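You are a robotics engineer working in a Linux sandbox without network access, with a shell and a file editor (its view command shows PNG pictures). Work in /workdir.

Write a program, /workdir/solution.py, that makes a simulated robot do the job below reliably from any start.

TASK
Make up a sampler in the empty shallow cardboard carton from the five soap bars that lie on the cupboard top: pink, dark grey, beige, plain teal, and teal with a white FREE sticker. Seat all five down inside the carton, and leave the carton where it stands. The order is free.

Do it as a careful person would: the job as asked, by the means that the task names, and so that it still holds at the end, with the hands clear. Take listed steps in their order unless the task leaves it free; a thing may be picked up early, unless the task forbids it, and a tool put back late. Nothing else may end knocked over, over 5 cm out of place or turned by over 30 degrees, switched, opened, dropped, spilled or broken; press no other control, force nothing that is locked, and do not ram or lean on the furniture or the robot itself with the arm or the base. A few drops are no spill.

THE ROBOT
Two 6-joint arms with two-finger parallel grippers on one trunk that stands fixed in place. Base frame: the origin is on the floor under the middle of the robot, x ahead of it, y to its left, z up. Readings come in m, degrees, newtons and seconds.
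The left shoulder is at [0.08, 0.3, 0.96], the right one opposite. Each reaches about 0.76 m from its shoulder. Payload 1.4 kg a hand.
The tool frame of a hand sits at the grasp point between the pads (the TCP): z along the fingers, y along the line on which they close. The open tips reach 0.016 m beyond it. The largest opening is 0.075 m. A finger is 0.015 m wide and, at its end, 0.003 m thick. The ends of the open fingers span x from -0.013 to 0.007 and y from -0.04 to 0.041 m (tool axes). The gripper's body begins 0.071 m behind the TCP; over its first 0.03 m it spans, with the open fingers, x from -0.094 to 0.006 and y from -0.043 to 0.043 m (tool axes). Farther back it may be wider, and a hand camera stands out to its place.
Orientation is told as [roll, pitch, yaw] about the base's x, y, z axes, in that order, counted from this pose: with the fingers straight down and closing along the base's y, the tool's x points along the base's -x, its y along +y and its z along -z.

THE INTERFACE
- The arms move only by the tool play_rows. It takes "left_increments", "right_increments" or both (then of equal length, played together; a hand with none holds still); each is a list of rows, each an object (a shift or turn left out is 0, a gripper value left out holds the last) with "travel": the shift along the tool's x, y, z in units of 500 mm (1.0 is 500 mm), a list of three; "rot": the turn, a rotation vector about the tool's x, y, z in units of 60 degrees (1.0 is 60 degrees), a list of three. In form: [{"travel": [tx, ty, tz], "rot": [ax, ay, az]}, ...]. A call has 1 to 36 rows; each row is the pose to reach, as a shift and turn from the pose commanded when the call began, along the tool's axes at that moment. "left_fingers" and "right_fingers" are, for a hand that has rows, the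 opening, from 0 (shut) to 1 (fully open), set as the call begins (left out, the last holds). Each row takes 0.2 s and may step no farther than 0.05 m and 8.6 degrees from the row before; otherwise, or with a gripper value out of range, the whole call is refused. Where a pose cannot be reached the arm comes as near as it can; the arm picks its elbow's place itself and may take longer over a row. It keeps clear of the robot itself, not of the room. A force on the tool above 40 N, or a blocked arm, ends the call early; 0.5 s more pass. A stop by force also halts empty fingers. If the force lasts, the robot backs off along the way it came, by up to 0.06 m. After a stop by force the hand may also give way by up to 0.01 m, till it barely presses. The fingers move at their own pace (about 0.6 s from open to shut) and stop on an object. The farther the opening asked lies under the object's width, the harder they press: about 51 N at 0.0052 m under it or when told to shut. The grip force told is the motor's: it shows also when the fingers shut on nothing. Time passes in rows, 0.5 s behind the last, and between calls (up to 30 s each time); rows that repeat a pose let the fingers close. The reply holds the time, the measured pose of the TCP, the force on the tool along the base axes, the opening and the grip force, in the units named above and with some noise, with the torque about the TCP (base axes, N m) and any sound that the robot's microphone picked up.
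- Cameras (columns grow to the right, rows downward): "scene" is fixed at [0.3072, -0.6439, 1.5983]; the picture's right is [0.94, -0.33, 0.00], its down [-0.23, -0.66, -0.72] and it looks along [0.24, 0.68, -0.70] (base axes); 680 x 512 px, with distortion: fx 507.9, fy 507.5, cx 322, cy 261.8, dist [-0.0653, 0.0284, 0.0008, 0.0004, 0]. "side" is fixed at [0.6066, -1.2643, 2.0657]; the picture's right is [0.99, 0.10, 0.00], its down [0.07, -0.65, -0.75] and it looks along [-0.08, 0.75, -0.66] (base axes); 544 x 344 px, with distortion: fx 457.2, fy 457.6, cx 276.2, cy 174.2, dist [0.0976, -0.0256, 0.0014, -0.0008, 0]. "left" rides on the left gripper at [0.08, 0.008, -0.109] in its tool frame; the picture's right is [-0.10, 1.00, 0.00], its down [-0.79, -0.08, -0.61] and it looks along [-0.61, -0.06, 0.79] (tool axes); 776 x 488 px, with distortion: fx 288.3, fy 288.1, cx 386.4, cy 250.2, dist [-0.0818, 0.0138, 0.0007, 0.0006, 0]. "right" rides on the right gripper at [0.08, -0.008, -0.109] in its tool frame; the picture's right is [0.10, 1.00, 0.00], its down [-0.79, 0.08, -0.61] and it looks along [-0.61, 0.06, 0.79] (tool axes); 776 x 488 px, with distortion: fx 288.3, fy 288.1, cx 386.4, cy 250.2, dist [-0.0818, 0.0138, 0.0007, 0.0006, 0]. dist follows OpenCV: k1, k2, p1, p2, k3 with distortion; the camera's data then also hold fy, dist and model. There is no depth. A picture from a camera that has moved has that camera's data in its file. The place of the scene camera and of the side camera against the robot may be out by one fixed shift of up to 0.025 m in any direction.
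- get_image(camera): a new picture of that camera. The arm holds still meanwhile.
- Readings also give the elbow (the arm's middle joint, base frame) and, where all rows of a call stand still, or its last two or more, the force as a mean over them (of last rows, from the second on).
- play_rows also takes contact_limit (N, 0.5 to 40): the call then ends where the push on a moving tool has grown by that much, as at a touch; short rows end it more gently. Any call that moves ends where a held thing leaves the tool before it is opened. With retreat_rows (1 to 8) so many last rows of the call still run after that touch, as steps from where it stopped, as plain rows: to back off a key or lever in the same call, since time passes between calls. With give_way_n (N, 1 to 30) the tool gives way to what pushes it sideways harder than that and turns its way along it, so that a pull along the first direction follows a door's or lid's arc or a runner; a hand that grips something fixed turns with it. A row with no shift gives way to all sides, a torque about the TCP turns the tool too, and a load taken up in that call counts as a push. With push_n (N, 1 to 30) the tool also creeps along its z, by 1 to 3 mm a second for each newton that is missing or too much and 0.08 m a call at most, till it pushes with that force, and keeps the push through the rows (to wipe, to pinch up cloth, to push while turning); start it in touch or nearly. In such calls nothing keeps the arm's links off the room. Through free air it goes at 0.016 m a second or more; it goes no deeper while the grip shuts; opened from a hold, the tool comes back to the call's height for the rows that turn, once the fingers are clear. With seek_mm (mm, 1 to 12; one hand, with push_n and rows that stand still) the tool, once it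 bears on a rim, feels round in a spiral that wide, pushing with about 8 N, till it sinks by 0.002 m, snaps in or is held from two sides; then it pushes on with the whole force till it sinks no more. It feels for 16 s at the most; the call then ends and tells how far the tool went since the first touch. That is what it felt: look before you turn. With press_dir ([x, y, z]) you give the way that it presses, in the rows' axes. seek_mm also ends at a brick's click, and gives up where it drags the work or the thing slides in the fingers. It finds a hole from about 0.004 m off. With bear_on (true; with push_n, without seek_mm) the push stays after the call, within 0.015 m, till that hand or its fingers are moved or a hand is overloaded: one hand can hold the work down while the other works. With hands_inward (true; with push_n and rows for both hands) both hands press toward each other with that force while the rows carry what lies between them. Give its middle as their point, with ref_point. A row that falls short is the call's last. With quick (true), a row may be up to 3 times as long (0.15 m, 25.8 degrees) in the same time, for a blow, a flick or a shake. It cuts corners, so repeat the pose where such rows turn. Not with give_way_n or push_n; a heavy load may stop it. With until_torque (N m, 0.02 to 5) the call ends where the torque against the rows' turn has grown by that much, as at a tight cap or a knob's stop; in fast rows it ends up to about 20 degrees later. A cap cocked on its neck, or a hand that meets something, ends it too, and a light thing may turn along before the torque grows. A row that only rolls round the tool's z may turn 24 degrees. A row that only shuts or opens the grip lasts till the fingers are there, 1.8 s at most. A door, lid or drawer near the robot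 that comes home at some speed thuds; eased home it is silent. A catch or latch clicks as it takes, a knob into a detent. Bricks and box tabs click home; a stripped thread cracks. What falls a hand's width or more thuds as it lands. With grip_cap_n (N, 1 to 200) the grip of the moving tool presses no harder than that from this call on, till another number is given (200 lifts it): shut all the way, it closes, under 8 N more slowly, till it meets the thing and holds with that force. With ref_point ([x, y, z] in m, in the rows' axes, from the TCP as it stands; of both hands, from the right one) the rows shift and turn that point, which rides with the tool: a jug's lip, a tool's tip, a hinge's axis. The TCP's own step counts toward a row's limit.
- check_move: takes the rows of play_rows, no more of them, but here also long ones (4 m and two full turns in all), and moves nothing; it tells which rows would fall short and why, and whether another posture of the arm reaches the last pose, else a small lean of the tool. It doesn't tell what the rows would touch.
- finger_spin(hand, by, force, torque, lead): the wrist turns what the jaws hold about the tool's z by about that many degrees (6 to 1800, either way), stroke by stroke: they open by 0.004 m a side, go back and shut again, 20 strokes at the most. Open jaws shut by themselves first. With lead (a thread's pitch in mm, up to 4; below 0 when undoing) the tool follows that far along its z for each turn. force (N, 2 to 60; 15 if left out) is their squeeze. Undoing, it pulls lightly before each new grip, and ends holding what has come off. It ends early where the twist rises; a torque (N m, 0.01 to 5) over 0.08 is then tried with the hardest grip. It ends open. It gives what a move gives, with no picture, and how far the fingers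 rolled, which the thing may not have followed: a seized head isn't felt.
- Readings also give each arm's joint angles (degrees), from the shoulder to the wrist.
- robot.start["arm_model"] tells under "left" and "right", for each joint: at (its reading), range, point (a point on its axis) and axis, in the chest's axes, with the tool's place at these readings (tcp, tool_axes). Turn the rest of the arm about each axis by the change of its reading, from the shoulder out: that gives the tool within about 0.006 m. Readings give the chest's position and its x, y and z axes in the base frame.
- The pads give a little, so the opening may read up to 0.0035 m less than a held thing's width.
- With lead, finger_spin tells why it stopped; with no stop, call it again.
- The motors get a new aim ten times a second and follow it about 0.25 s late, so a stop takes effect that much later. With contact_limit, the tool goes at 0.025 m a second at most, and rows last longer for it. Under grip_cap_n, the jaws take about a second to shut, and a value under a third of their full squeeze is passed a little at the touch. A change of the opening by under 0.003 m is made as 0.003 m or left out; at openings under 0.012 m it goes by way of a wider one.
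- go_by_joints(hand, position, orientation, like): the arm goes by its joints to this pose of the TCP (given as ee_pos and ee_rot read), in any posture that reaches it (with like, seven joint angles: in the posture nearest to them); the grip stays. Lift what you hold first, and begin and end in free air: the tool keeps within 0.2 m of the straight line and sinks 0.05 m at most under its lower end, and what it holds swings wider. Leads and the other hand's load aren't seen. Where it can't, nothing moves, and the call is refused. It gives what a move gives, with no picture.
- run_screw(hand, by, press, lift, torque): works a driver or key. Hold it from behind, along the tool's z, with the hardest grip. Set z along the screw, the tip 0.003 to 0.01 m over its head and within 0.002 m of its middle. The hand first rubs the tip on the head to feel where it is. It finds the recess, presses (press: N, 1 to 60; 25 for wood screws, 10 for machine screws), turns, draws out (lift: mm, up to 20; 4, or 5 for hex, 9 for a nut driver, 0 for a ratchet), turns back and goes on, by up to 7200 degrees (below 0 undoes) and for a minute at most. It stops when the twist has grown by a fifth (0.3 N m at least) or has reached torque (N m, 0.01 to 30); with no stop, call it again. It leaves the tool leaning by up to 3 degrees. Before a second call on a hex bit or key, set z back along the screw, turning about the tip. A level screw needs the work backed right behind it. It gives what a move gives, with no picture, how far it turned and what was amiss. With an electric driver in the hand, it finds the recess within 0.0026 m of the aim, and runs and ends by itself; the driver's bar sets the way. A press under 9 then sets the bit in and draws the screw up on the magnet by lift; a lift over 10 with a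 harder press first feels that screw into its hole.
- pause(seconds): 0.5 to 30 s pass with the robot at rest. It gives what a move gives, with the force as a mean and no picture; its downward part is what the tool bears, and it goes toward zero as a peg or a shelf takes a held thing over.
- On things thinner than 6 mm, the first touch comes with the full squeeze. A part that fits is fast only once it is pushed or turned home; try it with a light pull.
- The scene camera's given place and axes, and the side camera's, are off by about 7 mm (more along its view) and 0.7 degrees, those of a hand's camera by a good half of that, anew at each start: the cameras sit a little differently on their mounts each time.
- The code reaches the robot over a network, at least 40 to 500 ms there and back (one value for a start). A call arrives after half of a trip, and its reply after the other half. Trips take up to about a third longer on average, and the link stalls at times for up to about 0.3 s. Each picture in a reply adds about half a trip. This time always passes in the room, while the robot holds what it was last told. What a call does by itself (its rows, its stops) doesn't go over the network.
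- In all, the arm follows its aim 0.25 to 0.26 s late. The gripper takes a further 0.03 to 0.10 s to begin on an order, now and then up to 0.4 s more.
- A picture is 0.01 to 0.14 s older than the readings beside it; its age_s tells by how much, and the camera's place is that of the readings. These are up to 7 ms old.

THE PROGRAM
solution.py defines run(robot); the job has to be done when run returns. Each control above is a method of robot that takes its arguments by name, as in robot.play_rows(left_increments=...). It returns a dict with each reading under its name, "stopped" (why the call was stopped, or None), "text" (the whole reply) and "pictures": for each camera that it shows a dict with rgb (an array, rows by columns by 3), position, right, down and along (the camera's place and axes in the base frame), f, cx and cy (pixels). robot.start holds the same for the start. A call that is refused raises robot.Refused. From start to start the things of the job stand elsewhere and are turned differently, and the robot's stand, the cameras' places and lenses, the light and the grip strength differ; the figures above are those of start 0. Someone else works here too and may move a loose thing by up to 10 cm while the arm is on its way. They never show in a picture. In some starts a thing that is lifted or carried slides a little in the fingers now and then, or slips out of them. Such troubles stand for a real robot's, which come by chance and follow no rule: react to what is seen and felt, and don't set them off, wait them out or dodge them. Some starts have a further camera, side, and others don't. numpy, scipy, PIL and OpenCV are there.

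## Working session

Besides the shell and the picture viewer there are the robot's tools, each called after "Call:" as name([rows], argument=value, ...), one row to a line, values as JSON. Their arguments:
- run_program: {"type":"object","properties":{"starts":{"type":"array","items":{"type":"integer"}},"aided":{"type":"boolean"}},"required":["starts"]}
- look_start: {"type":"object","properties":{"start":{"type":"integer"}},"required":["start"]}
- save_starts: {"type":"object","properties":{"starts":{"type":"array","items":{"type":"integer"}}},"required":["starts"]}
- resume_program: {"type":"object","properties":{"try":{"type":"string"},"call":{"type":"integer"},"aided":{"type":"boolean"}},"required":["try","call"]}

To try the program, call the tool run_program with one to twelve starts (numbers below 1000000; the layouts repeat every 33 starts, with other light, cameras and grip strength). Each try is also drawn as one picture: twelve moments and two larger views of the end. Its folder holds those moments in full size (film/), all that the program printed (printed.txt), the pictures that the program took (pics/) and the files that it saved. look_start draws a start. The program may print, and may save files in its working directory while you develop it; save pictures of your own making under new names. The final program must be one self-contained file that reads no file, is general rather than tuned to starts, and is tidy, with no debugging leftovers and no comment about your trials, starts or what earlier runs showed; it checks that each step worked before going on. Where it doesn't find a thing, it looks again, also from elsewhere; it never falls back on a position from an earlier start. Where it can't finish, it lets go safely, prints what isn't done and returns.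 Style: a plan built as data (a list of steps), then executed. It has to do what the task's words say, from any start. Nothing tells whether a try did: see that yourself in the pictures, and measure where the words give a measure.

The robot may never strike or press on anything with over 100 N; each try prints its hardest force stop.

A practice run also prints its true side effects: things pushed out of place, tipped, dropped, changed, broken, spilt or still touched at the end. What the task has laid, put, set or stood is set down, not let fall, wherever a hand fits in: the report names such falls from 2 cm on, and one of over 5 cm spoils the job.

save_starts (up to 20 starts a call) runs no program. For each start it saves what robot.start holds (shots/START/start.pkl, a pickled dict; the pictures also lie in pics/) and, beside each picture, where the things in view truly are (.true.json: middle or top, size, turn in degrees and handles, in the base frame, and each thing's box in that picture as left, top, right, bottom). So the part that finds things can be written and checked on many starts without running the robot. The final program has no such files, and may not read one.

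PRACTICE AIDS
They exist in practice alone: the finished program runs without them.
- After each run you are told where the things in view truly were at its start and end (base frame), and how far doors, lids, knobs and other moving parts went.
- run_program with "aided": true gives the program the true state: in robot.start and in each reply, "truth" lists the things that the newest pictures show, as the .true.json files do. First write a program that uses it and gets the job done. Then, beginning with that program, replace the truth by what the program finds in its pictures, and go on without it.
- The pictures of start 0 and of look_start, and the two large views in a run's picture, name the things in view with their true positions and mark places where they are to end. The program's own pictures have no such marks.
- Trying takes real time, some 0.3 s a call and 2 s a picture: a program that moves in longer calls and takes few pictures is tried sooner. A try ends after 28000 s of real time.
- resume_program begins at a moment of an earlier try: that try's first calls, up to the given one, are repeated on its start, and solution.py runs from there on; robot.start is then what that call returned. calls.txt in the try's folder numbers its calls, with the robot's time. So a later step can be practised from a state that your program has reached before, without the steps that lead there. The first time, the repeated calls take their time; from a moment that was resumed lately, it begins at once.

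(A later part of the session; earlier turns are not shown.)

```bash
cd /workdir; cat src/70_job.py; cat dev/ed.py dev/logx.py dev/dropx.py dev/t17.py dev/build.py
```

```text
# --------------------------------------------------------------------------------------- job

# Poses of the left hand (x, y, z, heading, lean); the right hand's are their mirror images.
PARK = (0.30, 0.40, 1.10, 10, 35)
SURVEY = ((0.42, 0.30, 1.06, 0, 25), (0.40, 0.33, 0.99, 25, 8), (0.46, 0.29, 1.00, -45, 25),
          (0.58, 0.24, 1.03, 0, 35), (0.50, 0.14, 1.02, 15, 35), (0.44, 0.14, 1.06, -35, 25))
SEARCH = ((0.36, 0.26, 1.04, 0, 5), (0.55, 0.36, 1.03, 10, 30), (0.62, 0.30, 1.02, -10, 42),
          (0.56, 0.08, 1.03, -25, 38), (0.42, 0.04, 1.03, -40, 12))
# Small departures from a planned place that may make setting down easier.
NUDGES = lattice(*[np.arange(-2, 3) * 0.003] * 2, np.radians([-3, 0, 3]))


def posture(arm, x, y, z, heading, lean):
    return hand_pose((x, y * arm.side, z), np.radians(heading) * arm.side, np.radians(lean))


def differ(a, b, distance, degrees):
    """Whether two poses of a bar or of the carton differ by more than that, either end foremost."""
    return not np.all(np.less(apart(aligned(a, b), b), (distance, np.radians(degrees))))


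def feasible(option, what):
    if np.isinf(option.cost):
        raise Outdated(f"there is no way to {what}")
    return option


class Job:
    """Executes steps, and checks by sight and by feel that each has worked."""

    def __init__(self, robot):
        self.drive = Driver(robot)
        self.world = World([Arm(name, robot.start) for name in ("left", "right")])
        self.things = {}                      # as last seen, and as the arm that saw them has to take them
        self.grip = None                      # the tool in the frame of the bar that is held
        self.out = set(self.world.arms)       # the arms that are not parked

    # Getting about

    def load(self):
        """The points that ride with the working hand."""
        hand = hand_points(OPEN)
        return hand if self.grip is None else np.vstack([hand, put(inv(self.grip), BAR_POINTS)])

    def rise(self, arm):
        """Lift the hand until it is clear of everything."""
        for _ in range(3):
            tool = self.drive.tool(arm)
            lack = RIM + 0.014 - lowest(tool, self.load())
            if lack > 0.004:
                self.drive.line(arm, hover(arm, tool[None], np.array([lack]), 0)[0][0])

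    def go(self, arm, pose):
        for other in self.out - {arm}:
            self.park(other)
        self.out.add(arm)
        self.rise(arm)
        self.drive.swing(arm, pose, self.load())

    def park(self, arm):
        self.rise(arm)
        self.drive.swing(arm, posture(arm, *PARK))
        self.out.discard(arm)

    def over(self, arm, option):
        """Come to rest over the place of an option."""
        if differ(self.drive.tool(arm), option.over, 0.025, 12):
            self.go(arm, option.over)
        self.drive.settle(arm, option.over, 0.003, 1)

    def down(self, arm, option, shares):
        self.drive.stages(arm, option.over, option.tool, shares)
        if self.drive.settle(arm, option.tool) > 0.008:
            raise Trouble(f"the {arm.name} hand did not get down to its place")

    def up(self, arm, option):
        self.drive.stages(arm, option.tool, option.over, (0.4, 1))
        self.rise(arm)

    # Looking

    def survey(self):
        """Look over the whole top with both hands, and from more places if something is missing."""
        views = []
        for tour in (SURVEY, SEARCH):
            for arm in self.world.arms:
                for pose in tour:
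                    self.go(arm, posture(arm, *pose))
                    views.append(self.drive.view(arm))
            self.world.survey(views)
            if len(self.world.stays) > len(NAMES):
                break

    def look(self, arm, search=False):
        """Take a picture from where the hand is; tells which things it shows."""
        reader, hiding = Reader(self.drive.view(arm)), []
        if self.grip is not None:
            grip = reader.fit_held(self.grip)
            self.grip = self.grip if grip is None else grip
            hiding = [(arm.tool(reader.view.joints) @ inv(self.grip), BAR + 0.003)]
        shown = self.world.observe(reader, search, hiding)
        self.things = self.world.seen_from(reader.view)
        return shown

    def find(self, arm, *names):
        """See things from where the hand is, or else from elsewhere."""
        shown = self.look(arm, search=self.grip is None)
        for name in names:
            for pose in list(vantages(arm, self.world.stays[name].pose[:3, 3])):
                if name not in shown:
                    self.go(arm, shifted(pose, max(RIM + 0.025 - lowest(pose, self.load()), 0) * UP))
                    shown |= self.look(arm, search=self.grip is None)
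            if name not in shown:
                raise Trouble(f"the {name} is not where it was")

    def others(self, *names):
        return {name: pose for name, pose in self.things.items() if name not in names}

    # Steps

    def do(self, step):
        """Execute a step; tells whether the things now lie as the plan has foreseen."""
        before = self.things = self.world.flattened()
        {"carry": self.carry, "shove": self.shove}[step.action](step)
        after = self.world.flattened()
        foreseen = {**before, step.name: after["carton"] @ step.goal}
        return foreseen.keys() == after.keys() and not any(differ(after[name], foreseen[name], 0.004, 4) for name in after)

    def carry(self, step):
        """Take a bar to its goal; if that fails with the bar still in hand, put it back."""
        arm, name = step.arm, step.name
        origin, bar = self.approach(arm, name, step.how)
        try:
            self.take(arm, name, origin, bar)
            self.place(arm, name, step.goal)
        except Trouble:
            if self.holds(arm):
                self.rise(arm)
                self.over(arm, origin)
                self.down(arm, origin, (0.3, 0.6, 0.85, 1))
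                self.release(arm, name, origin, bar)
            raise

    def holds(self, arm):
        return self.grip is not None and abs(self.drive.width(arm) - 2 * BAR[1]) < 0.005

    def approach(self, arm, name, grip):
        """Bring the open fingers down round a bar; tells by which option, and where the bar lies."""
        def aim():
            return feasible(pick_option(arm, grip, self.things[name], self.others(name), DOING), f"take the {name} bar")

        self.over(arm, aim())
        for again in range(4):
            self.find(arm, name)
            bar, option = self.things[name], aim()
            self.over(arm, option)
            self.drive.stages(arm, option.over, option.tool, (0.3, 0.5))
            shown = self.look(arm, search=True)
            if (name in shown or again) and not differ(self.things[name], bar, 0.008, 6):
                break
            self.rise(arm)
        else:
            raise Trouble(f"the {name} bar keeps moving")
        change = aligned(self.things[name], bar) @ inv(bar)
        option = Option(option.cost, change @ option.tool, change @ option.over)
        self.down(arm, option, (0.55, 0.85, 1))
        return option, change @ bar

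    def take(self, arm, name, option, bar):
        self.drive.fingers(arm, 0)
        self.grip = gripped(inv(bar) @ self.drive.tool(arm))
        if not self.holds(arm):
            raise Trouble(f"the fingers did not close on the {name} bar")
        del self.world.stays[name], self.things[name]
        self.up(arm, option)

    def place(self, arm, name, goal):
        """Set the held bar down at a goal in the carton's frame."""
        def slot():
            return self.things["carton"] @ goal

        def aim():
            slots = slot() @ rigid(np.outer(NUDGES[:, 2], UP), NUDGES * (1, 1, 0))
            departure = ((NUDGES / (0.005, 0.005, 0.07)) ** 2).sum(1)
            options = place_options(arm, self.grip, slots, self.things, DOING, FINE_SLANTS)
            return feasible(cheapest(options, departure), f"set the {name} bar down")

        self.over(arm, aim())
        for _ in range(3):
            if in_carton(np.eye(4), goal):
                self.find(arm, "carton")
            else:
                self.look(arm)
            aimed, grip, option = slot(), self.grip, aim()
            self.over(arm, option)
            self.drive.stages(arm, option.over, option.tool, (0.15, 0.35))
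            self.look(arm)
            if not self.holds(arm):
                raise Trouble(f"the {name} bar has slipped out")
            if not differ(slot(), aimed, 0.005, 3) and not differ(inv(self.grip), inv(grip), 0.004, 4):
                break
            self.rise(arm)
        change = slot() @ inv(aimed)
        option = Option(option.cost, change @ option.tool, change @ option.over)
        self.down(arm, option, (0.45, 0.7, 0.9, 1))
        self.release(arm, name, option, aimed)
        self.find(arm, name)

    def release(self, arm, name, option, slot):
        bar = self.drive.tool(arm) @ inv(self.grip)
        self.drive.fingers(arm, RELEASE)
        self.grip = None
        self.world.stays[name] = Stay(name, flat(*bar[:2, 3], slot[2, 3], yaw_of(bar)))
        self.up(arm, option)
        self.drive.fingers(arm, OPEN, 1)

    def shove(self, step):
        """Slide a bar with the shut fingers."""
        def inspect():
            self.go(arm, next(vantages(arm, self.world.stays[name].pose[:3, 3]), posture(arm, *SURVEY[3])))
            self.find(arm, name, *["carton"] * int(in_carton(np.eye(4), step.goal)))
            return self.things[name]

        arm, name, stroke = step.arm, step.name, step.how
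        planned, bar = self.things[name], inspect()
        if differ(bar, planned, 0.008, 6):
            raise Outdated(f"the {name} bar has moved")
        row = self.world.packed() if in_carton(self.things["carton"], bar) else [name]
        begin, end = stroke_options(arm, bar, stroke, self.others(*row), DOING)
        feasible(begin, f"shove the {name} bar")
        self.drive.fingers(arm, 0, 1)
        self.over(arm, begin)
        self.down(arm, begin, (0.3, 0.6, 0.85, 1))
        self.drive.stages(arm, begin.tool, end.tool, np.linspace(0, 1, 2 + int(gap(begin.tool, end.tool) / 0.016))[1:])
        self.drive.settle(arm, end.tool, 0.003, 1)
        self.up(arm, end)
        self.drive.fingers(arm, OPEN, 1)
        self.world.stays[name] = Stay(name, aligned(self.things["carton"] @ step.goal, bar))
        if (inspect() - bar)[:3, 3] @ stroke.travel < 0.25 * stroke.travel @ stroke.travel:
            raise Outdated(f"the {name} bar did not slide")

    def let_go(self):
        """Open the hands where they are, and take them out of the way."""
        self.grip = None
        for arm, _ in itertools.product(list(self.out), range(3)):
            with contextlib.suppress(Trouble):
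                if arm in self.out:
                    if 0.01 < self.drive.width(arm) < RELEASE - 0.003:
                        self.drive.fingers(arm, RELEASE)
                    self.park(arm)
                    self.drive.fingers(arm, OPEN, 1)

    def undone(self):
        """The bars that are not known to lie seated in the carton."""
        poses = self.world.poses()
        return [name for name in NAMES
                if name not in poses or "carton" not in poses or level_of(poses["carton"], poses[name]) is None]


def gripped(tool):
    """The tool in the frame of a bar, once the closing fingers have centred and squared that."""
    squared = rigid(np.cross(tool[:3, 1], (0, np.sign(tool[1, 1]), 0))) @ tool
    squared[:3, 3] = tool[:3, 3] * (1, 0, 1)
    return squared


def run(robot):
    job, failures, lost = Job(robot), [], True
    for _ in range(40):
        step = None
        try:
            if lost:
                job.survey()
            plan = Planner(job.world, failures).plan() if "carton" in job.world.stays else []
            if not plan and (lost or not job.undone()) or len(failures) > 12:
                break
            lost = not plan
            for step in plan:
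                if not job.do(step):
                    break
        except Trouble as trouble:
            print(f"Planning anew: {trouble}.")
            failures += [step] if step else []
            lost = not isinstance(trouble, Outdated)
            job.let_go()
    job.let_go()
    undone = job.undone()
    print(f"Not seated in the carton: {', '.join(undone)}." if undone else "All five bars are seated in the carton.")
def sub(f,a,b,n=1):
    s=open(f).read(); assert s.count(a)>=1,(f,a); open(f,'w').write(s.replace(a,b) if n==0 else s.replace(a,b,n))
def between(f,a,b,new):
    s=open(f).read(); i=s.index(a); j=s.index(b,i) if b else len(s); open(f,'w').write(s[:i]+new+s[j:])
G,V,W,R,P,M,J=['/workdir/src/'+n+'.py' for n in '10_geometry 20_vision 30_world 40_reach 50_plan 60_motion 70_job'.split()]
import time,pickle
np.set_printoptions(precision=1,suppress=True,linewidth=220)
LOG=open('log.txt','w'); T0=time.time(); NCALL=[0]
def say(*a): print(*a,file=LOG,flush=True)
SNAP=open('snaps.pkl','wb'); NPIC=[0]
def snap(kind,**k): pickle.dump(dict(kind=kind,call=NCALL[0],pic=NPIC[0],**k),SNAP); SNAP.flush()
def sh(n): return 't' if n=='plain teal' else n[0]
def pp(p): return '(%.0f,%.0f,%.0f|%.0f%s)'%(*(p[:3,3]*1000),np.degrees(yaw_of(p)),'' if p[2,2]>.999 else ' tilt%.0f'%np.degrees(np.arccos(p[2,2])))
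GN=[(l,o) for l in (0,14,26,37,46) for o in (0,18,35)]
def show(st):
    g=st.goal; how=GN[[x is st.how for x in GRIPS].index(True)] if st.action=='carry' else ((st.how.spot[:2]*1000).astype(int).tolist(),(st.how.travel[:2]*1000).astype(int).tolist())
    lev=level_of(np.eye(4),g)
    return f"{st.action[0]}:{st.name[:3]}:{st.arm.name[0].upper()}{how}>{'T' if lev is None else lev}({g[0,3]*1000:.0f},{g[1,3]*1000:.0f},{np.degrees(yaw_of(g))%180:.0f})".replace(' ','')
def wrap(cls,name):
    def deco(f):
        orig=getattr(cls,name); setattr(cls,name,lambda s,*a,**k:f(orig,s,*a,**k))
    return deco
class Spy:
    def __init__(s,r): s.r=r; s.start=r.start; s.Refused=r.Refused
    def play_rows(s,**k):
        NCALL[0]+=1; r=s.r.play_rows(**k); snap('rows',args=k,reply={a:b for a,b in r.items() if a not in('pictures','truth','text')}); return r
    def get_image(s,**k):
        NCALL[0]+=1; NPIC[0]+=1; r=s.r.get_image(**k); snap('truth',truth=r.get('truth')); return r
@wrap(Planner,'plan')
def _(o,s):
    t=time.time(); snap('plan',things={n:p for n,p in s.things.items() if isinstance(n,str)},arms=[vars(a) for a in s.arms],ground=s.ground); p=o(s); say('PLAN #%d %.0fs'%(NCALL[0],time.time()-t),' '.join(map(show,p)),'LEFT' if s.bars(None) else ''); return p
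@wrap(World,'survey')
def _(o,s,V):
    t=time.time(); b=s.poses(); o(s,V); snap('survey',before=b,after=s.poses(),arms=[dict(vars(a)) for a in s.arms],poses=[v.pose for v in V],clutter=[np.float16(c.distances) for c in s.clutter]); say('SURVEY #%d %.0fs'%(NCALL[0],time.time()-t),' '.join(''.join(sh(x.stay.name) for x in v.sightings) or '-' for v in V),' '.join(sh(n)+pp(p) for n,p in s.poses().items()))
@wrap(Sighting,'surprise')
def _(o,s,v):
    r=o(s,v); s.sur=r; return r
@wrap(Reader,'fit_held')
def _(o,s,g):
    r=o(s,g); d=None if r is None else unscrew(g@inv(r)); Reader.note=' held None' if r is None else ' held %s %s'%(np.degrees(d[:3]),d[3:]*1000); return r
@wrap(Job,'look')
def _(o,s,arm,search=False):
    before={n:(x.pose,x.sighted) for n,x in s.world.stays.items()}; a0=dict(vars(arm)); g0=s.grip
    Reader.note=''; r=o(s,arm,search); v=s.world.views[-1]
    snap('look',before=before,after=s.world.poses(),arm=a0,grip=g0,width=v.width,search=search,shown=r,pose=v.pose)
    say('  look #%d'%NCALL[0],' '.join(sh(x.stay.name)+('%.1f'%x.sur if hasattr(x,'sur') else '+') for x in v.sightings),'wob %.1f'%np.linalg.norm(unscrew(v.wobble)/WOBBLE)+Reader.note); return r
@wrap(Job,'do')
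def _(o,s,st):
    say('STEP #%d t=%.0f'%(NCALL[0],time.time()-T0),show(st))
    try: r=o(s,st)
    except Trouble as e: say('  TROUBLE #%d'%NCALL[0],type(e).__name__,str(e)[:110],'w %.4f'%s.drive.width(st.arm)); raise
    P=s.world.poses(); say('  done',r,pp(inv(P['carton'])@P[st.name]),'carton',pp(P['carton'])); return r
@wrap(Job,'release')
def _(o,s,arm,name,opt,slot):
    c=s.things['carton']; bar=s.drive.tool(arm)@inv(s.grip); say('  release aim',pp(inv(c)@slot),'believed',pp(inv(c)@bar)); snap('release',name=name,believed=inv(c)@bar,aim=inv(c)@slot); o(s,arm,name,opt,slot)
@wrap(Job,'down')
def _(o,s,arm,opt,shares):
    s.drive.errs=[]
    try: o(s,arm,opt,shares)
    finally: say('  down #%d cost %.1f lean %.0f slack %.2f'%(NCALL[0],opt.cost,np.degrees(np.arccos(-opt.tool[2,2])),arm.slack(opt.tool)),' '.join(s.drive.errs),'F',np.array(s.drive.reply[arm.name+'_force'])); s.drive.errs=[]
@wrap(Job,'up')
def _(o,s,arm,opt):
    pre=s.drive.errs; s.drive.errs=[]; w=s.drive.width(arm)
    try: o(s,arm,opt)
    finally: say('  up w %.4f'%w,' '.join(s.drive.errs),'| stroke '+' '.join(pre) if w<.01 else '')
Driver.errs=[]
@wrap(Driver,'line')
def _(o,s,arm,pose,*a):
    o(s,arm,pose,*a); e=(s.tool(arm)[:3,3]-pose[:3,3])*1000; s.errs=s.errs+['%.0f,%.0f,%.0f'%tuple(np.round(e)+0)]
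_run=run
def run(robot):
    try: _run(Spy(robot))
    except Exception:
        import traceback; say(traceback.format_exc()); raise
    say('END #%d t=%.0f'%(NCALL[0],time.time()-T0))
def run(robot):
    robot=Spy(robot); job=Job(robot); job.survey(); rng=np.random.default_rng(int(abs(job.world.stays['pink'].pose[0,3])*1e6))
    plan=[s for s in Planner(job.world,[]).plan() if s.action=='carry' and level_of(np.eye(4),s.goal) is not None]
    c=job.world.stays['carton'].pose; first=int(rng.integers(0,3))
    for k,st in enumerate(plan[:first+2]):
        try:
            if k<first: job.do(st); continue
            job.things=job.world.flattened(); arm=st.arm
            o,bar=job.approach(arm,st.name,st.how); job.take(arm,st.name,o,bar)
            opt=cheapest(place_options(arm,job.grip,(c@st.goal)[None],{'carton':c},DOING))
            begin,end=job.drive.joints(arm),arm.joints_for(opt.over); want=rng.uniform(-.025,.04)
            for sh in np.linspace(0,1,60):
                t=arm.tool(begin+sh*(end-begin)); p=(inv(c)@t@inv(job.grip))[:2,3]
                if (CARTON[:2]-abs(p)).min()>want: break
            t=shifted(t,max(RIM+.035-lowest(t,job.load()),0)*UP)
            job.drive.swing(arm,t,job.load()); job.drive.fingers(arm,OPEN); job.grip=None
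            say('DROP',st.name,'inside by %.0f'%(want*1000))
            job.park(arm); robot.get_image(camera='scene')
            n=NPIC[0]; job.survey(); snap('drop',name=st.name,first=n,last=NPIC[0])
        except Trouble as e: say('trouble',e); job.let_go()
from snaps import *
def drop_views(run,k=0):
    S=snaps(run); d=[x for x in S if x['kind']=='drop'][k]; sv=[x for x in S if x['kind']=='survey' and x['pic']==d['last']][0]
    arms=[arm_of(a) for a in sv['arms']]; n=d['last']-d['first']; out=[]
    for i in range(n):
        p=pic(run,d['first']+1+i); arm=arms[int(i>=6) if i<12 else int(i>=17)]; v=View(arm,p,OPEN); v.pose=sv['poses'][i]; out.append(v)
    tr=[t for x in S if x['kind']=='truth' and d['first']<=x['pic']<=d['last'] for t in x['truth'] if 'bar' in t['name']]
    T={tuple(t['centre']):t for t in tr}
    miss=[t for t in T.values() if min(np.linalg.norm(p[:3,3]-t['centre']) for n,p in sv['after'].items() if n!='carton')>.02]
    return d['name'],out,sv,miss
CASES=[('020_start13',0),('020_start13',1),('020_start14',0),('020_start18',1),('020_start34',0)]
if __name__=='__main__':
  ims=[]
  for run,k in CASES:
    name,V_,sv,miss=drop_views(run,k); t=miss[-1] if len(miss)==1 else [m for m in miss if m['centre'][2]<.88][0]; print(run,name,t)
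    c=np.array(t['centre'])+(sv['after']['carton'][:3,3]-[x for y in snaps(run) if y['kind']=='truth' for x in y['truth'] if x['name']=='soap carton'][-1]['centre'])
    cr=[]
    for v in V_:
        u=v.project(c[None])[0]; dist=np.linalg.norm(v.pose[:3,3]-c); r=int(288*.08/dist*1.1)
        if 40<u[0]<736 and 20<u[1]<300 and (inv(v.pose)@np.r_[c,1])[2]>.1:
            cr.append((dist,cv2.resize(cv2.getRectSubPix(v.rgb,(2*r,2*r),tuple(map(float,u))),(220,220),interpolation=cv2.INTER_CUBIC)))
    cr=[c for _,c in sorted(cr,key=lambda x:x[0])][:7]; ims+=cr+[np.zeros((220,220,3),np.uint8)]*(7-len(cr))
  montage(ims,'/workdir/view/a.png',7,220)
import glob,sys
def source(extra=(),upto='99'):
    s=''.join(open(f).read() for f in sorted(glob.glob('/workdir/src/*.py')) if f.split('/')[-1][:2]<=upto)
    return s+''.join('\n\n'+open(f).read() for f in extra)
if __name__=='__main__':
    upto='99'; a=sys.argv[1:]
    if a and a[0].isdigit(): upto=a.pop(0)
    open('/workdir/solution.py','w').write(source(a,upto))
```

```bash
cd /workdir/dev && python3 build.py logx.py && cp -r ../src /tmp/src_v4 && ls ../runs && cat snaps.py lib.py t18.py
```

```text
002_start0
003_start0
004_start12
004_start14
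004_start7
004_start8
005_start0
006_start0
007_start0
007_start13
007_start14
008_start2
009_start0
009_start2
010_start0
011_start1
011_start10
011_start16
011_start17
011_start19
011_start3
011_start5
011_start7
012_start1
013_start1
014_start1
015_start1
016_start1
016_start3
016_start4
016_start5
016_start6
016_start7
017_start0
017_start16
017_start17
017_start3
017_start4
018_start16
018_start8
018_start9
019_start10
019_start11
019_start2
019_start49
020_start12
020_start13
020_start14
020_start15
020_start18
020_start19
020_start34
020_start40
from t_view import *
def snaps(run):
    out=[]
    with open(f'/workdir/runs/{run}/snaps.pkl','rb') as f:
        while True:
            try: out.append(pickle.load(f))
            except EOFError: return out
def tr(S,name='soap carton'):
    last=None
    for s in S:
        if s['kind']=='truth' and s['truth']:
            for t in s['truth']:
                if t['name']==name:
                    cur=(*t['centre'],t['yaw'])
                    if cur!=last: print('#%d'%s['call'],cur,end='; ')
                    last=cur
    print()
def pic(run,k):
    fs=[f for f in sorted(glob.glob(f'/workdir/runs/{run}/pics/*.png'),key=lambda f:int(f.split('/')[-1].split('_')[0])) if not f.split('/')[-1].startswith('000')]
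    f=fs[k-1]; p=json.load(open(f[:-4]+'.json')); p['rgb']=cv2.imread(f)[:,:,::-1].copy(); return p
def arm_of(d):
    a=Arm.__new__(Arm); a.__dict__.update(d); return a
def look_view(run,s):
    v=View(arm_of(s['arm']),pic(run,s['pic']),s['width']); return v
def show_looks(run,calls,cols=3,w=520,key='after'):
    S=snaps(run); ims=[]
    for c in calls:
        s=[x for x in S if x['kind']=='look' and x['call']==c][0]; v=look_view(run,s); v.pose=s['pose']
        im=overlay(v,s['after']) if key else overlay(v,{}); cv2.putText(im,str(c),(5,30),0,1,(255,255,0),2); ims.append(im)
    montage(ims,'/workdir/view/a.png',min(cols,len(ims)),w)
if __name__=='__main__':
    if len(sys.argv)>2: show_looks(sys.argv[1],list(map(int,sys.argv[2:])))
    else: tr(snaps(sys.argv[1]))
import build
open('/tmp/libsrc.py','w').write(build.source())
exec(compile(build.source(),'/tmp/libsrc.py','exec'))
import pickle,time,sys
np.set_printoptions(precision=2,suppress=True,linewidth=200)
def truth_poses(tr):
    bars=[t for t in tr if t['name']=='soap bar']; k=dict(zip(NAMES[:4],bars))
    for t in tr:
        if t['name']=='soap carton': k['carton']=t
        if t['name']=='stickered soap bar': k['stickered teal']=t
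    return {n:flat(*t['centre'][:2],TOP+(CARTON if n=='carton' else BAR)[2],np.radians(t['yaw'])) for n,t in k.items()}
def perr(a,b):
    return np.r_[(a[:3,3]-b[:3,3])*1000,(np.degrees(yaw_of(a)-yaw_of(b))+90)%180-90]
import json,glob
def layout(s):
    out={}
    for f in sorted(glob.glob(f'/workdir/shots/{s}/pics/*.true.json'),key=lambda f:'scene' not in f):
        for t in json.load(open(f))['things']: out[(t['name'],tuple(t['centre']))]=t
    T=list(out.values()); bars=[t for t in T if t['name']=='soap bar']
    right=[t for t in bars if t['centre'][1]<0]; left=sorted([t for t in bars if t['centre'][1]>0],key=lambda t:t['centre'][0])
    k={'dark grey':right[0]}; k.update(zip(('pink','beige','plain teal'),left))
    for t in T:
        if t['name']=='soap carton': k['carton']=t
        if t['name']=='stickered soap bar': k['stickered teal']=t
    return {n:flat(*t['centre'][:2],TOP+(CARTON if n=='carton' else BAR)[2],np.radians(t['yaw'])) for n,t in k.items()}
ST0=pickle.load(open('/workdir/shots/0/start.pkl','rb'))
def ideal(): return [Arm(h,ST0) for h in('left','right')]

def others_of(s):
    out={}
    for f in glob.glob(f'/workdir/shots/{s}/pics/*.true.json'):
        for t in json.load(open(f))['things']: out[t['name']]=t
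    return np.array(out['kitchen scale']['centre'][:2])
def fake_clutter(c):
    taken=(abs(PLAN-c)<(.115,.09)).all(2)|(abs(PLAN-c-(.202,.16))<(.02,.033)).all(2)
    k=Clutter.__new__(Clutter); k.distances=(cv2.distanceTransform(np.uint8(~taken),cv2.DIST_L2,5)-1)*CELL
    return {k:rigid(shift=(TOP+CARTON[2])*UP)}
from t17 import *
ims=[]
for run,k in (CASES[1],CASES[3]):
    name,V_,sv,miss=drop_views(run,k); t=[m for m in miss if m['centre'][2]<.88][0]
    ct=[x for y in snaps(run) if y['kind']=='truth' for x in y['truth'] if x['name']=='soap carton'][-1]
    c=np.array(t['centre'])+(sv['after']['carton'][:3,3]-ct['centre'])*(1,1,0); pose=flat(*c,np.radians(t['yaw']))
    pts=lattice(np.arange(-65,65,.25)/1000,np.arange(-38,38,.25)/1000,[LABEL_Z]).reshape(520,304,3); cr=[]
    for v in V_:
        r=Reader(v); vis=r.visible(put(pose,pts[20:-20:8,30:-30:8]),solids_of('carton',sv['after']['carton'])).mean()
        eye=(inv(pose)@v.pose)[:3,3]
        if vis>.6: cr.append((np.linalg.norm(eye)**2/eye[2]/vis,np.ascontiguousarray(cv2.remap(v.rgb,*np.moveaxis(np.float32(v.project(pts,pose)),2,0),cv2.INTER_CUBIC).transpose(1,0,2)[::-1])))
    cr=[c for _,c in sorted(cr,key=lambda x:x[0])][:3]
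    for im in cr:
        im=np.uint8(np.clip(im*1.5,0,255))
        for x in range(-60,61,10): cv2.line(im,(260+4*x,0),(260+4*x,8 if x else 20),(255,255,0))
        for y in range(-30,31,10): cv2.line(im,(0,152+4*y),(8 if y else 20,152+4*y),(255,255,0))
        cv2.rectangle(im,(30,30),(490,274),(0,255,0)); ims.append(im)
montage(ims,'/workdir/view/a.png',3,520)
```

Call:
run_program(starts=[12,13,14,15,18,19], aided=true)

```text
start 12: the program ran to its end; ended at 437 s after 231 calls; force stops 0; side effects: none; picture: runs/021_start12/film.png
truly, at the start (base frame, m): soap bar middle [0.439, 0.201, 0.87], turned 162.0 degrees; soap carton middle [0.564, 0.012, 0.891], turned 169.0 degrees; soap bar middle [0.546, -0.308, 0.87], turned 100.0 degrees; soap bar middle [0.456, 0.338, 0.87], turned 56.0 degrees; soap bar middle [0.63, 0.202, 0.87], turned -50.0 degrees; stickered soap bar middle [0.457, -0.184, 0.87], turned -172.0 degrees; right cupboard door middle [0.381, -0.424, 0.67], turned to 0.0 degrees (shut 0.0, open 108.0); kitchen scale middle [0.55, -0.51, 0.869], turned -90.0 degrees; kitchen scale tare button middle [0.464, -0.565, 0.879], slid to -0.0 (shut 0.0, open 0.002); left cupboard door middle [0.381, 0.124, 0.67], turned to 0.0 degrees (shut 0.0, open 108.0); rubber stamp middle [0.752, -0.35, 0.899], turned -90.0 degrees
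truly, at the end (base frame, m): soap bar middle [0.573, 0.009, 0.874], turned 79.0 degrees; soap carton middle [0.564, 0.012, 0.891], turned 169.0 degrees; soap bar middle [0.496, 0.036, 0.874], turned -101.0 degrees; soap bar middle [0.627, 0.015, 0.895], turned -12.0 degrees; soap bar middle [0.513, 0.023, 0.895], turned -86.0 degrees; stickered soap bar middle [0.652, 0.005, 0.874], turned -105.0 degrees; kitchen scale tare button middle [0.464, -0.565, 0.879], slid to -0.0 (shut 0.0, open 0.002); kitchen scale middle [0.55, -0.51, 0.869], turned -90.0 degrees; right cupboard door middle [0.381, -0.424, 0.67], turned to 0.0 degrees (shut 0.0, open 108.0)
truly, parts that move: right cupboard door turns from 0 (shut) to 108 (open) degrees: 0 at the start, 0 to 0 on the way, 0 at the end; kitchen scale tare button slides from 0 (shut) to 2 (open) mm: -0 at the start, -0 to -0 on the way, -0 at the end; left cupboard door turns from 0 (shut) to 108 (open) degrees: 0 at the start, 0 to 0 on the way, 0 at the end
Planning anew: the right arm was stopped: stopped in row 3 (right hand): the held thing left the tool; the commanded pose is now the measured one.
All five bars are seated in the carton.

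start 13: the program ran to its end; ended at 547 s after 288 calls; force stops 0; side effects: none; picture: runs/021_start13/film.png
truly, at the start (base frame, m): soap bar middle [0.479, 0.225, 0.87], turned 41.0 degrees; soap carton middle [0.577, 0.005, 0.891], turned -20.0 degrees; soap bar middle [0.612, -0.348, 0.87], turned 30.0 degrees; soap bar middle [0.451, 0.346, 0.87], turned 15.0 degrees; soap bar middle [0.724, 0.204, 0.87], turned -81.0 degrees; stickered soap bar middle [0.451, -0.2, 0.87], turned 115.0 degrees; right cupboard door middle [0.381, -0.424, 0.67], turned to 0.0 degrees (shut 0.0, open 108.0); kitchen scale middle [0.55, -0.51, 0.869], turned -90.0 degrees; kitchen scale tare button middle [0.464, -0.565, 0.879], slid to -0.0 (shut 0.0, open 0.002); left cupboard door middle [0.381, 0.124, 0.67], turned to 0.0 degrees (shut 0.0, open 108.0); rubber stamp middle [0.752, -0.35, 0.899], turned -90.0 degrees
truly, at the end (base frame, m): soap bar middle [0.655, -0.013, 0.874], turned 70.0 degrees; soap carton middle [0.577, 0.005, 0.891], turned -20.0 degrees; soap bar middle [0.507, 0.03, 0.895], turned 70.0 degrees; soap bar middle [0.578, -0.006, 0.874], turned -110.0 degrees; soap bar middle [0.63, -0.013, 0.895], turned -34.0 degrees; stickered soap bar middle [0.509, 0.042, 0.874], turned -112.0 degrees; kitchen scale tare button middle [0.464, -0.565, 0.879], slid to -0.0 (shut 0.0, open 0.002); kitchen scale middle [0.55, -0.51, 0.869], turned -90.0 degrees; right cupboard door middle [0.381, -0.424, 0.67], turned to 0.0 degrees (shut 0.0, open 108.0)
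truly, parts that move: right cupboard door turns from 0 (shut) to 108 (open) degrees: 0 at the start, 0 to 0 on the way, 0 at the end; kitchen scale tare button slides from 0 (shut) to 2 (open) mm: -0 at the start, -0 to -0 on the way, -0 at the end; left cupboard door turns from 0 (shut) to 108 (open) degrees: 0 at the start, 0 to 0 on the way, 0 at the end
Planning anew: the right arm was stopped: stopped in row 8 (right hand): the held thing left the tool; the commanded pose is now the measured one.
Planning anew: the right arm was stopped: stopped in row 6 (right hand): the held thing left the tool; the commanded pose is now the measured one.
All five bars are seated in the carton.

start 14: the program ran to its end; ended at 403 s after 203 calls; force stops 0; side effects: none; picture: runs/021_start14/film.png
truly, at the start (base frame, m): soap bar middle [0.536, 0.222, 0.87], turned 71.0 degrees; soap carton middle [0.5, 0.01, 0.891], turned -90.0 degrees; soap bar middle [0.521, -0.318, 0.87], turned 4.0 degrees; soap bar middle [0.557, 0.343, 0.87], turned 179.0 degrees; soap bar middle [0.665, 0.165, 0.87], turned 84.0 degrees; stickered soap bar middle [0.468, -0.211, 0.87], turned -154.0 degrees; right cupboard door middle [0.381, -0.424, 0.67], turned to 0.0 degrees (shut 0.0, open 108.0); kitchen scale middle [0.55, -0.51, 0.869], turned -90.0 degrees; left cupboard door middle [0.381, 0.124, 0.67], turned to 0.0 degrees (shut 0.0, open 108.0); rubber stamp middle [0.752, -0.35, 0.899], turned -90.0 degrees
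truly, at the end (base frame, m): soap bar middle [0.508, -0.074, 0.874], turned -1.0 degrees; soap carton middle [0.5, 0.01, 0.891], turned -90.0 degrees; soap bar middle [0.508, 0.011, 0.874], turned 0.0 degrees; soap bar middle [0.499, 0.092, 0.874], turned 180.0 degrees; soap bar middle [0.499, 0.063, 0.895], turned 90.0 degrees; stickered soap bar middle [0.502, -0.051, 0.895], turned -166.0 degrees; kitchen scale tare button middle [0.464, -0.565, 0.879], slid to -0.0 (shut 0.0, open 0.002); kitchen scale middle [0.55, -0.51, 0.869], turned -90.0 degrees; right cupboard door middle [0.381, -0.424, 0.67], turned to 0.0 degrees (shut 0.0, open 108.0)
truly, parts that move: right cupboard door turns from 0 (shut) to 108 (open) degrees: 0 at the start, 0 to 0 on the way, 0 at the end; left cupboard door turns from 0 (shut) to 108 (open) degrees: 0 at the start, 0 to 0 on the way, 0 at the end; kitchen scale tare button slides from 0 (shut) to 2 (open) mm: -0 at the start, -0 to -0 on the way, -0 at the end
All five bars are seated in the carton.

start 15: the program ran to its end; ended at 465 s after 271 calls; force stops 0; side effects: none; picture: runs/021_start15/film.png
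truly, at the start (base frame, m): soap bar middle [0.527, 0.211, 0.87], turned -170.0 degrees; soap carton middle [0.563, 0.051, 0.891], turned -3.0 degrees; soap bar middle [0.464, -0.358, 0.87], turned -19.0 degrees; soap bar middle [0.49, 0.311, 0.87], turned 173.0 degrees; soap bar middle [0.671, 0.22, 0.87], turned -139.0 degrees; stickered soap bar middle [0.455, -0.181, 0.87], turned -171.0 degrees; right cupboard door middle [0.381, -0.424, 0.67], turned to 0.0 degrees (shut 0.0, open 108.0); left cupboard door middle [0.381, 0.124, 0.67], turned to 0.0 degrees (shut 0.0, open 108.0); kitchen scale tare button middle [0.464, -0.565, 0.879], slid to -0.0 (shut 0.0, open 0.002); kitchen scale middle [0.55, -0.51, 0.869], turned -90.0 degrees; rubber stamp middle [0.752, -0.35, 0.899], turned -90.0 degrees
truly, at the end (base frame, m): soap bar middle [0.642, 0.051, 0.874], turned 101.0 degrees; soap carton middle [0.563, 0.051, 0.891], turned -3.0 degrees; soap bar middle [0.491, 0.056, 0.874], turned 103.0 degrees; soap bar middle [0.572, 0.051, 0.874], turned 103.0 degrees; soap bar middle [0.499, 0.056, 0.895], turned 87.0 degrees; stickered soap bar middle [0.592, 0.052, 0.895], turned -109.0 degrees; kitchen scale tare button middle [0.464, -0.565, 0.879], slid to -0.0 (shut 0.0, open 0.002); kitchen scale middle [0.55, -0.51, 0.869], turned -90.0 degrees; right cupboard door middle [0.381, -0.424, 0.67], turned to 0.0 degrees (shut 0.0, open 108.0)
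truly, parts that move: right cupboard door turns from 0 (shut) to 108 (open) degrees: 0 at the start, 0 to 0 on the way, 0 at the end; left cupboard door turns from 0 (shut) to 108 (open) degrees: 0 at the start, 0 to 0 on the way, 0 at the end; kitchen scale tare button slides from 0 (shut) to 2 (open) mm: -0 at the start, -0 to -0 on the way, -0 at the end
All five bars are seated in the carton.

start 18: the program ran to its end; ended at 660 s after 259 calls; force stops 0; side effects: none; picture: runs/021_start18/film.png
truly, at the start (base frame, m): soap bar middle [0.47, 0.17, 0.87], turned 0.0 degrees; soap carton middle [0.514, -0.018, 0.891], turned -93.0 degrees; soap bar middle [0.516, -0.392, 0.87], turned 140.0 degrees; soap bar middle [0.447, 0.263, 0.87], turned 171.0 degrees; soap bar middle [0.673, 0.111, 0.87], turned -48.0 degrees; stickered soap bar middle [0.463, -0.242, 0.87], turned -115.0 degrees; right cupboard door middle [0.381, -0.474, 0.67], turned to 0.0 degrees (shut 0.0, open 108.0); kitchen scale middle [0.55, -0.56, 0.869], turned -90.0 degrees; left cupboard door middle [0.381, 0.074, 0.67], turned to 0.0 degrees (shut 0.0, open 108.0); kitchen scale tare button middle [0.464, -0.615, 0.879], slid to -0.0 (shut 0.0, open 0.002); rubber stamp middle [0.752, -0.4, 0.899], turned -90.0 degrees
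truly, at the end (base frame, m): soap bar middle [0.518, 0.067, 0.895], turned -4.0 degrees; soap carton middle [0.514, -0.018, 0.891], turned -93.0 degrees; soap bar middle [0.511, -0.101, 0.874], turned 177.0 degrees; soap bar middle [0.521, -0.018, 0.874], turned 178.0 degrees; soap bar middle [0.657, 0.068, 0.87], turned -54.0 degrees; stickered soap bar middle [0.526, 0.065, 0.874], turned 177.0 degrees; kitchen scale tare button middle [0.464, -0.615, 0.879], slid to -0.0 (shut 0.0, open 0.002); kitchen scale middle [0.55, -0.56, 0.869], turned -90.0 degrees; right cupboard door middle [0.381, -0.474, 0.67], turned to 0.0 degrees (shut 0.0, open 108.0)
truly, parts that move: right cupboard door turns from 0 (shut) to 108 (open) degrees: 0 at the start, 0 to 0 on the way, 0 at the end; left cupboard door turns from 0 (shut) to 108 (open) degrees: 0 at the start, 0 to 0 on the way, 0 at the end; kitchen scale tare button slides from 0 (shut) to 2 (open) mm: -0 at the start, -0 to -0 on the way, -0 at the end
Planning anew: there is no way to take the plain teal bar.
Planning anew: the plain teal is not where it was.
Planning anew: the plain teal is not where it was.
Not seated in the carton: plain teal.

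start 19: the program ran to its end; ended at 763 s after 392 calls; force stops 0; side effects: none; picture: runs/021_start19/film.png
truly, at the start (base frame, m): soap bar middle [0.535, 0.181, 0.87], turned -174.0 degrees; soap carton middle [0.418, -0.098, 0.891], turned -91.0 degrees; soap bar middle [0.562, -0.381, 0.87], turned -100.0 degrees; soap bar middle [0.404, 0.203, 0.87], turned 104.0 degrees; soap bar middle [0.683, 0.185, 0.87], turned -129.0 degrees; stickered soap bar middle [0.399, -0.286, 0.87], turned -4.0 degrees; right cupboard door middle [0.331, -0.474, 0.67], turned to 0.0 degrees (shut 0.0, open 108.0); left cupboard door middle [0.331, 0.074, 0.67], turned to 0.0 degrees (shut 0.0, open 108.0); kitchen scale middle [0.5, -0.56, 0.869], turned -90.0 degrees; kitchen scale tare button middle [0.414, -0.615, 0.879], slid to -0.0 (shut 0.0, open 0.002); rubber stamp middle [0.702, -0.4, 0.899], turned -90.0 degrees
truly, at the end (base frame, m): soap bar middle [0.425, -0.184, 0.874], turned 179.0 degrees; soap carton middle [0.418, -0.098, 0.891], turned -91.0 degrees; soap bar middle [0.426, -0.016, 0.874], turned 0.0 degrees; soap bar middle [0.425, -0.1, 0.874], turned 179.0 degrees; soap bar middle [0.426, -0.049, 0.895], turned 90.0 degrees; stickered soap bar middle [0.417, -0.161, 0.895], turned 14.0 degrees; kitchen scale tare button middle [0.414, -0.615, 0.879], slid to -0.0 (shut 0.0, open 0.002); kitchen scale middle [0.5, -0.56, 0.869], turned -90.0 degrees; right cupboard door middle [0.331, -0.474, 0.67], turned to 0.0 degrees (shut 0.0, open 108.0)
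truly, parts that move: right cupboard door turns from 0 (shut) to 108 (open) degrees: 0 at the start, 0 to 0 on the way, 0 at the end; left cupboard door turns from 0 (shut) to 108 (open) degrees: 0 at the start, 0 to 0 on the way, 0 at the end; kitchen scale tare button slides from 0 (shut) to 2 (open) mm: -0 at the start, -0 to -0 on the way, -0 at the end
Planning anew: the left arm was stopped: stopped in row 6 (left hand): the held thing left the tool; the commanded pose is now the measured one.
Planning anew: the left arm was stopped: stopped in row 3 (left hand): the held thing left the tool; the commanded pose is now the measured one.
Planning anew: the left arm was stopped: stopped in row 3 (left hand): the held thing left the tool; the commanded pose is now the measured one.
All five bars are seated in the carton.
```

```bash
cd /workdir; grep -v '^  \(down\|up\|release\)' runs/021_start18/log.txt | cut -c1-260
```

```text
SURVEY #28 71s tcpb tcpb tcpb tc tcpb tcspd tcsd csd csd tc tcsd tcspb t(674,106,871|-48) c(514,-22,890|87) s(461,-246,870|-115) p(471,166,870|-0) d(512,-395,871|139) b(449,260,871|170)
PLAN #28 22s c:sti:R(26,0)>0(82,-7,90) c:bei:L(37,0)>0(0,-7,90) c:dar:R(26,0)>0(-82,0,90) c:pla:L(46,35)>1(37,-7,90) c:pin:L(37,18)>1(-62,0,75) 
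STEP #28 t=139 c:sti:R(26,0)>0(82,-7,90)
  look #30 c0.8 s1.0 wob 1.3
  look #33 c2.1 s0.6 wob 1.3
  look #41 c1.7 p1.5 b1.6 wob 1.3 held [-0.1 -1.9  0.7] [ 0.9 -0.1 -0.3]
  look #45 c1.9 wob 2.2 held [-0.1  0.2  0.1] [-0.2 -0.  -0.1]
  look #56 c1.6 p1.9 s+ wob 2.1
  done True (84,-7,-15|90) carton (512,-21,890|87)
STEP #56 t=197 c:bei:L(37,0)>0(0,-7,90)
  look #60 c0.9 p1.0 b1.1 wob 1.3
  look #64 c1.6 b1.0 p0.7 wob 1.2
  look #72 c1.1 s1.7 wob 1.6 held None
  look #76 c0.8 s1.4 wob 1.9 held None
  look #87 c1.2 s0.7 b+ wob 1.0
  done True (1,-7,-15|90) carton (513,-21,890|87)
STEP #87 t=248 c:dar:R(26,0)>0(-82,0,90)
  look #91 d1.8 wob 1.9
  look #95 d1.1 wob 1.6
  look #103 c1.1 s2.2 b2.4 wob 1.6 held [-0.2  0.1  0. ] [-0.3 -0.  -0.2]
  look #107 c0.8 s1.9 b2.6 wob 1.4 held [ 0.1 -0.1  0. ] [ 0.  0. -0.]
  look #116 t1.0 c1.2 s2.1 b1.6 d+ wob 1.0
  done True (-83,1,-14|90) carton (513,-21,890|87)
STEP #116 t=293 c:pla:L(46,35)>1(37,-7,90)
  look #120 t1.9 c1.1 d1.4 wob 2.9
  look #124 c1.2 wob 2.1
  look #127 t33.6 c0.6 b2.2 d1.1 wob 1.5
  TROUBLE #127 Outdated there is no way to take the plain teal bar w 0.0745
PLAN #129 122s c:pin:L(37,18)>1(62,0,75) s:pla:R([18,-57],[-1,29])>T(98,-148,44) s:pin:R([10,-35],[1,29])>1(87,9,90) LEFT
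STEP #129 t=438 c:pin:L(37,18)>1(62,0,75)
  look #132 c0.6 b2.3 d1.0 p0.8 wob 1.0
  look #136 c0.8 p0.8 wob 1.2
  look #146 c1.3 d1.5 wob 2.2 held None
  look #149 c0.9 d1.0 wob 1.5 held None
  look #159 c1.0 b1.0 d1.2 p+ wob 1.5
  done True (61,2,7|-105) carton (513,-21,890|87)
STEP #159 t=492 s:pla:R([18,-57],[-1,29])>T(98,-148,44)
  look #162 t1.5 c2.1 p1.6 wob 2.1
  look #179 c2.1 p1.2 wob 1.8
  look #181 c2.2 p1.2 wob 1.9
  TROUBLE #181 Trouble the plain teal is not where it was w 0.0749
SURVEY #208 20s ctbpd ct ct ct ctbp ctbpd ctbpd cbd c ct ctbpd ctbpd c(513,-22,889|87) t(657,63,870|-54) b(520,-22,874|178) p(516,39,895|-19) d(509,-104,874|177) s(526,63,874|178)
PLAN #208 114s s:pin:R([1,-32],[9,28])>1(87,2,92) LEFT
STEP #208 t=702 s:pin:R([1,-32],[9,28])>1(87,2,92)
  look #210 c1.5 b1.5 p1.6 d2.5 wob 2.1
  look #226 c0.6 b1.9 p+ d2.3 wob 1.4
  done False (105,-46,-14|-91 tilt5) carton (513,-21,889|87)
PLAN #226 949s s:pla:R([25,-52],[0,29])>T(119,-131,45) s:pla:L([53,-29],[-11,89])>T(170,-111,82) s:pla:L([52,-30],[-41,43])>T(202,-63,91) c:pla:L(26,0)>1(62,0,75) s:pla:L([10,-35],[1,29])>1(87,9,90) LEFT
STEP #226 t=1692 s:pla:R([25,-52],[0,29])>T(119,-131,45)
  look #228 p30.5 c2.2 wob 2.0
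  look #230 c2.1 p1.2 wob 2.6
  TROUBLE #230 Trouble the plain teal is not where it was w 0.0745
SURVEY #257 22s ctpbd ctp ct ctp ctpb ctpbd ctpbd cbd c ct ctpbd ctpbd c(513,-21,890|87) t(657,64,870|-54) p(518,64,895|-4) b(520,-21,874|177) d(509,-103,874|177) s(527,62,874|178)
PLAN #257 104s  LEFT
END #259 t=1901
```

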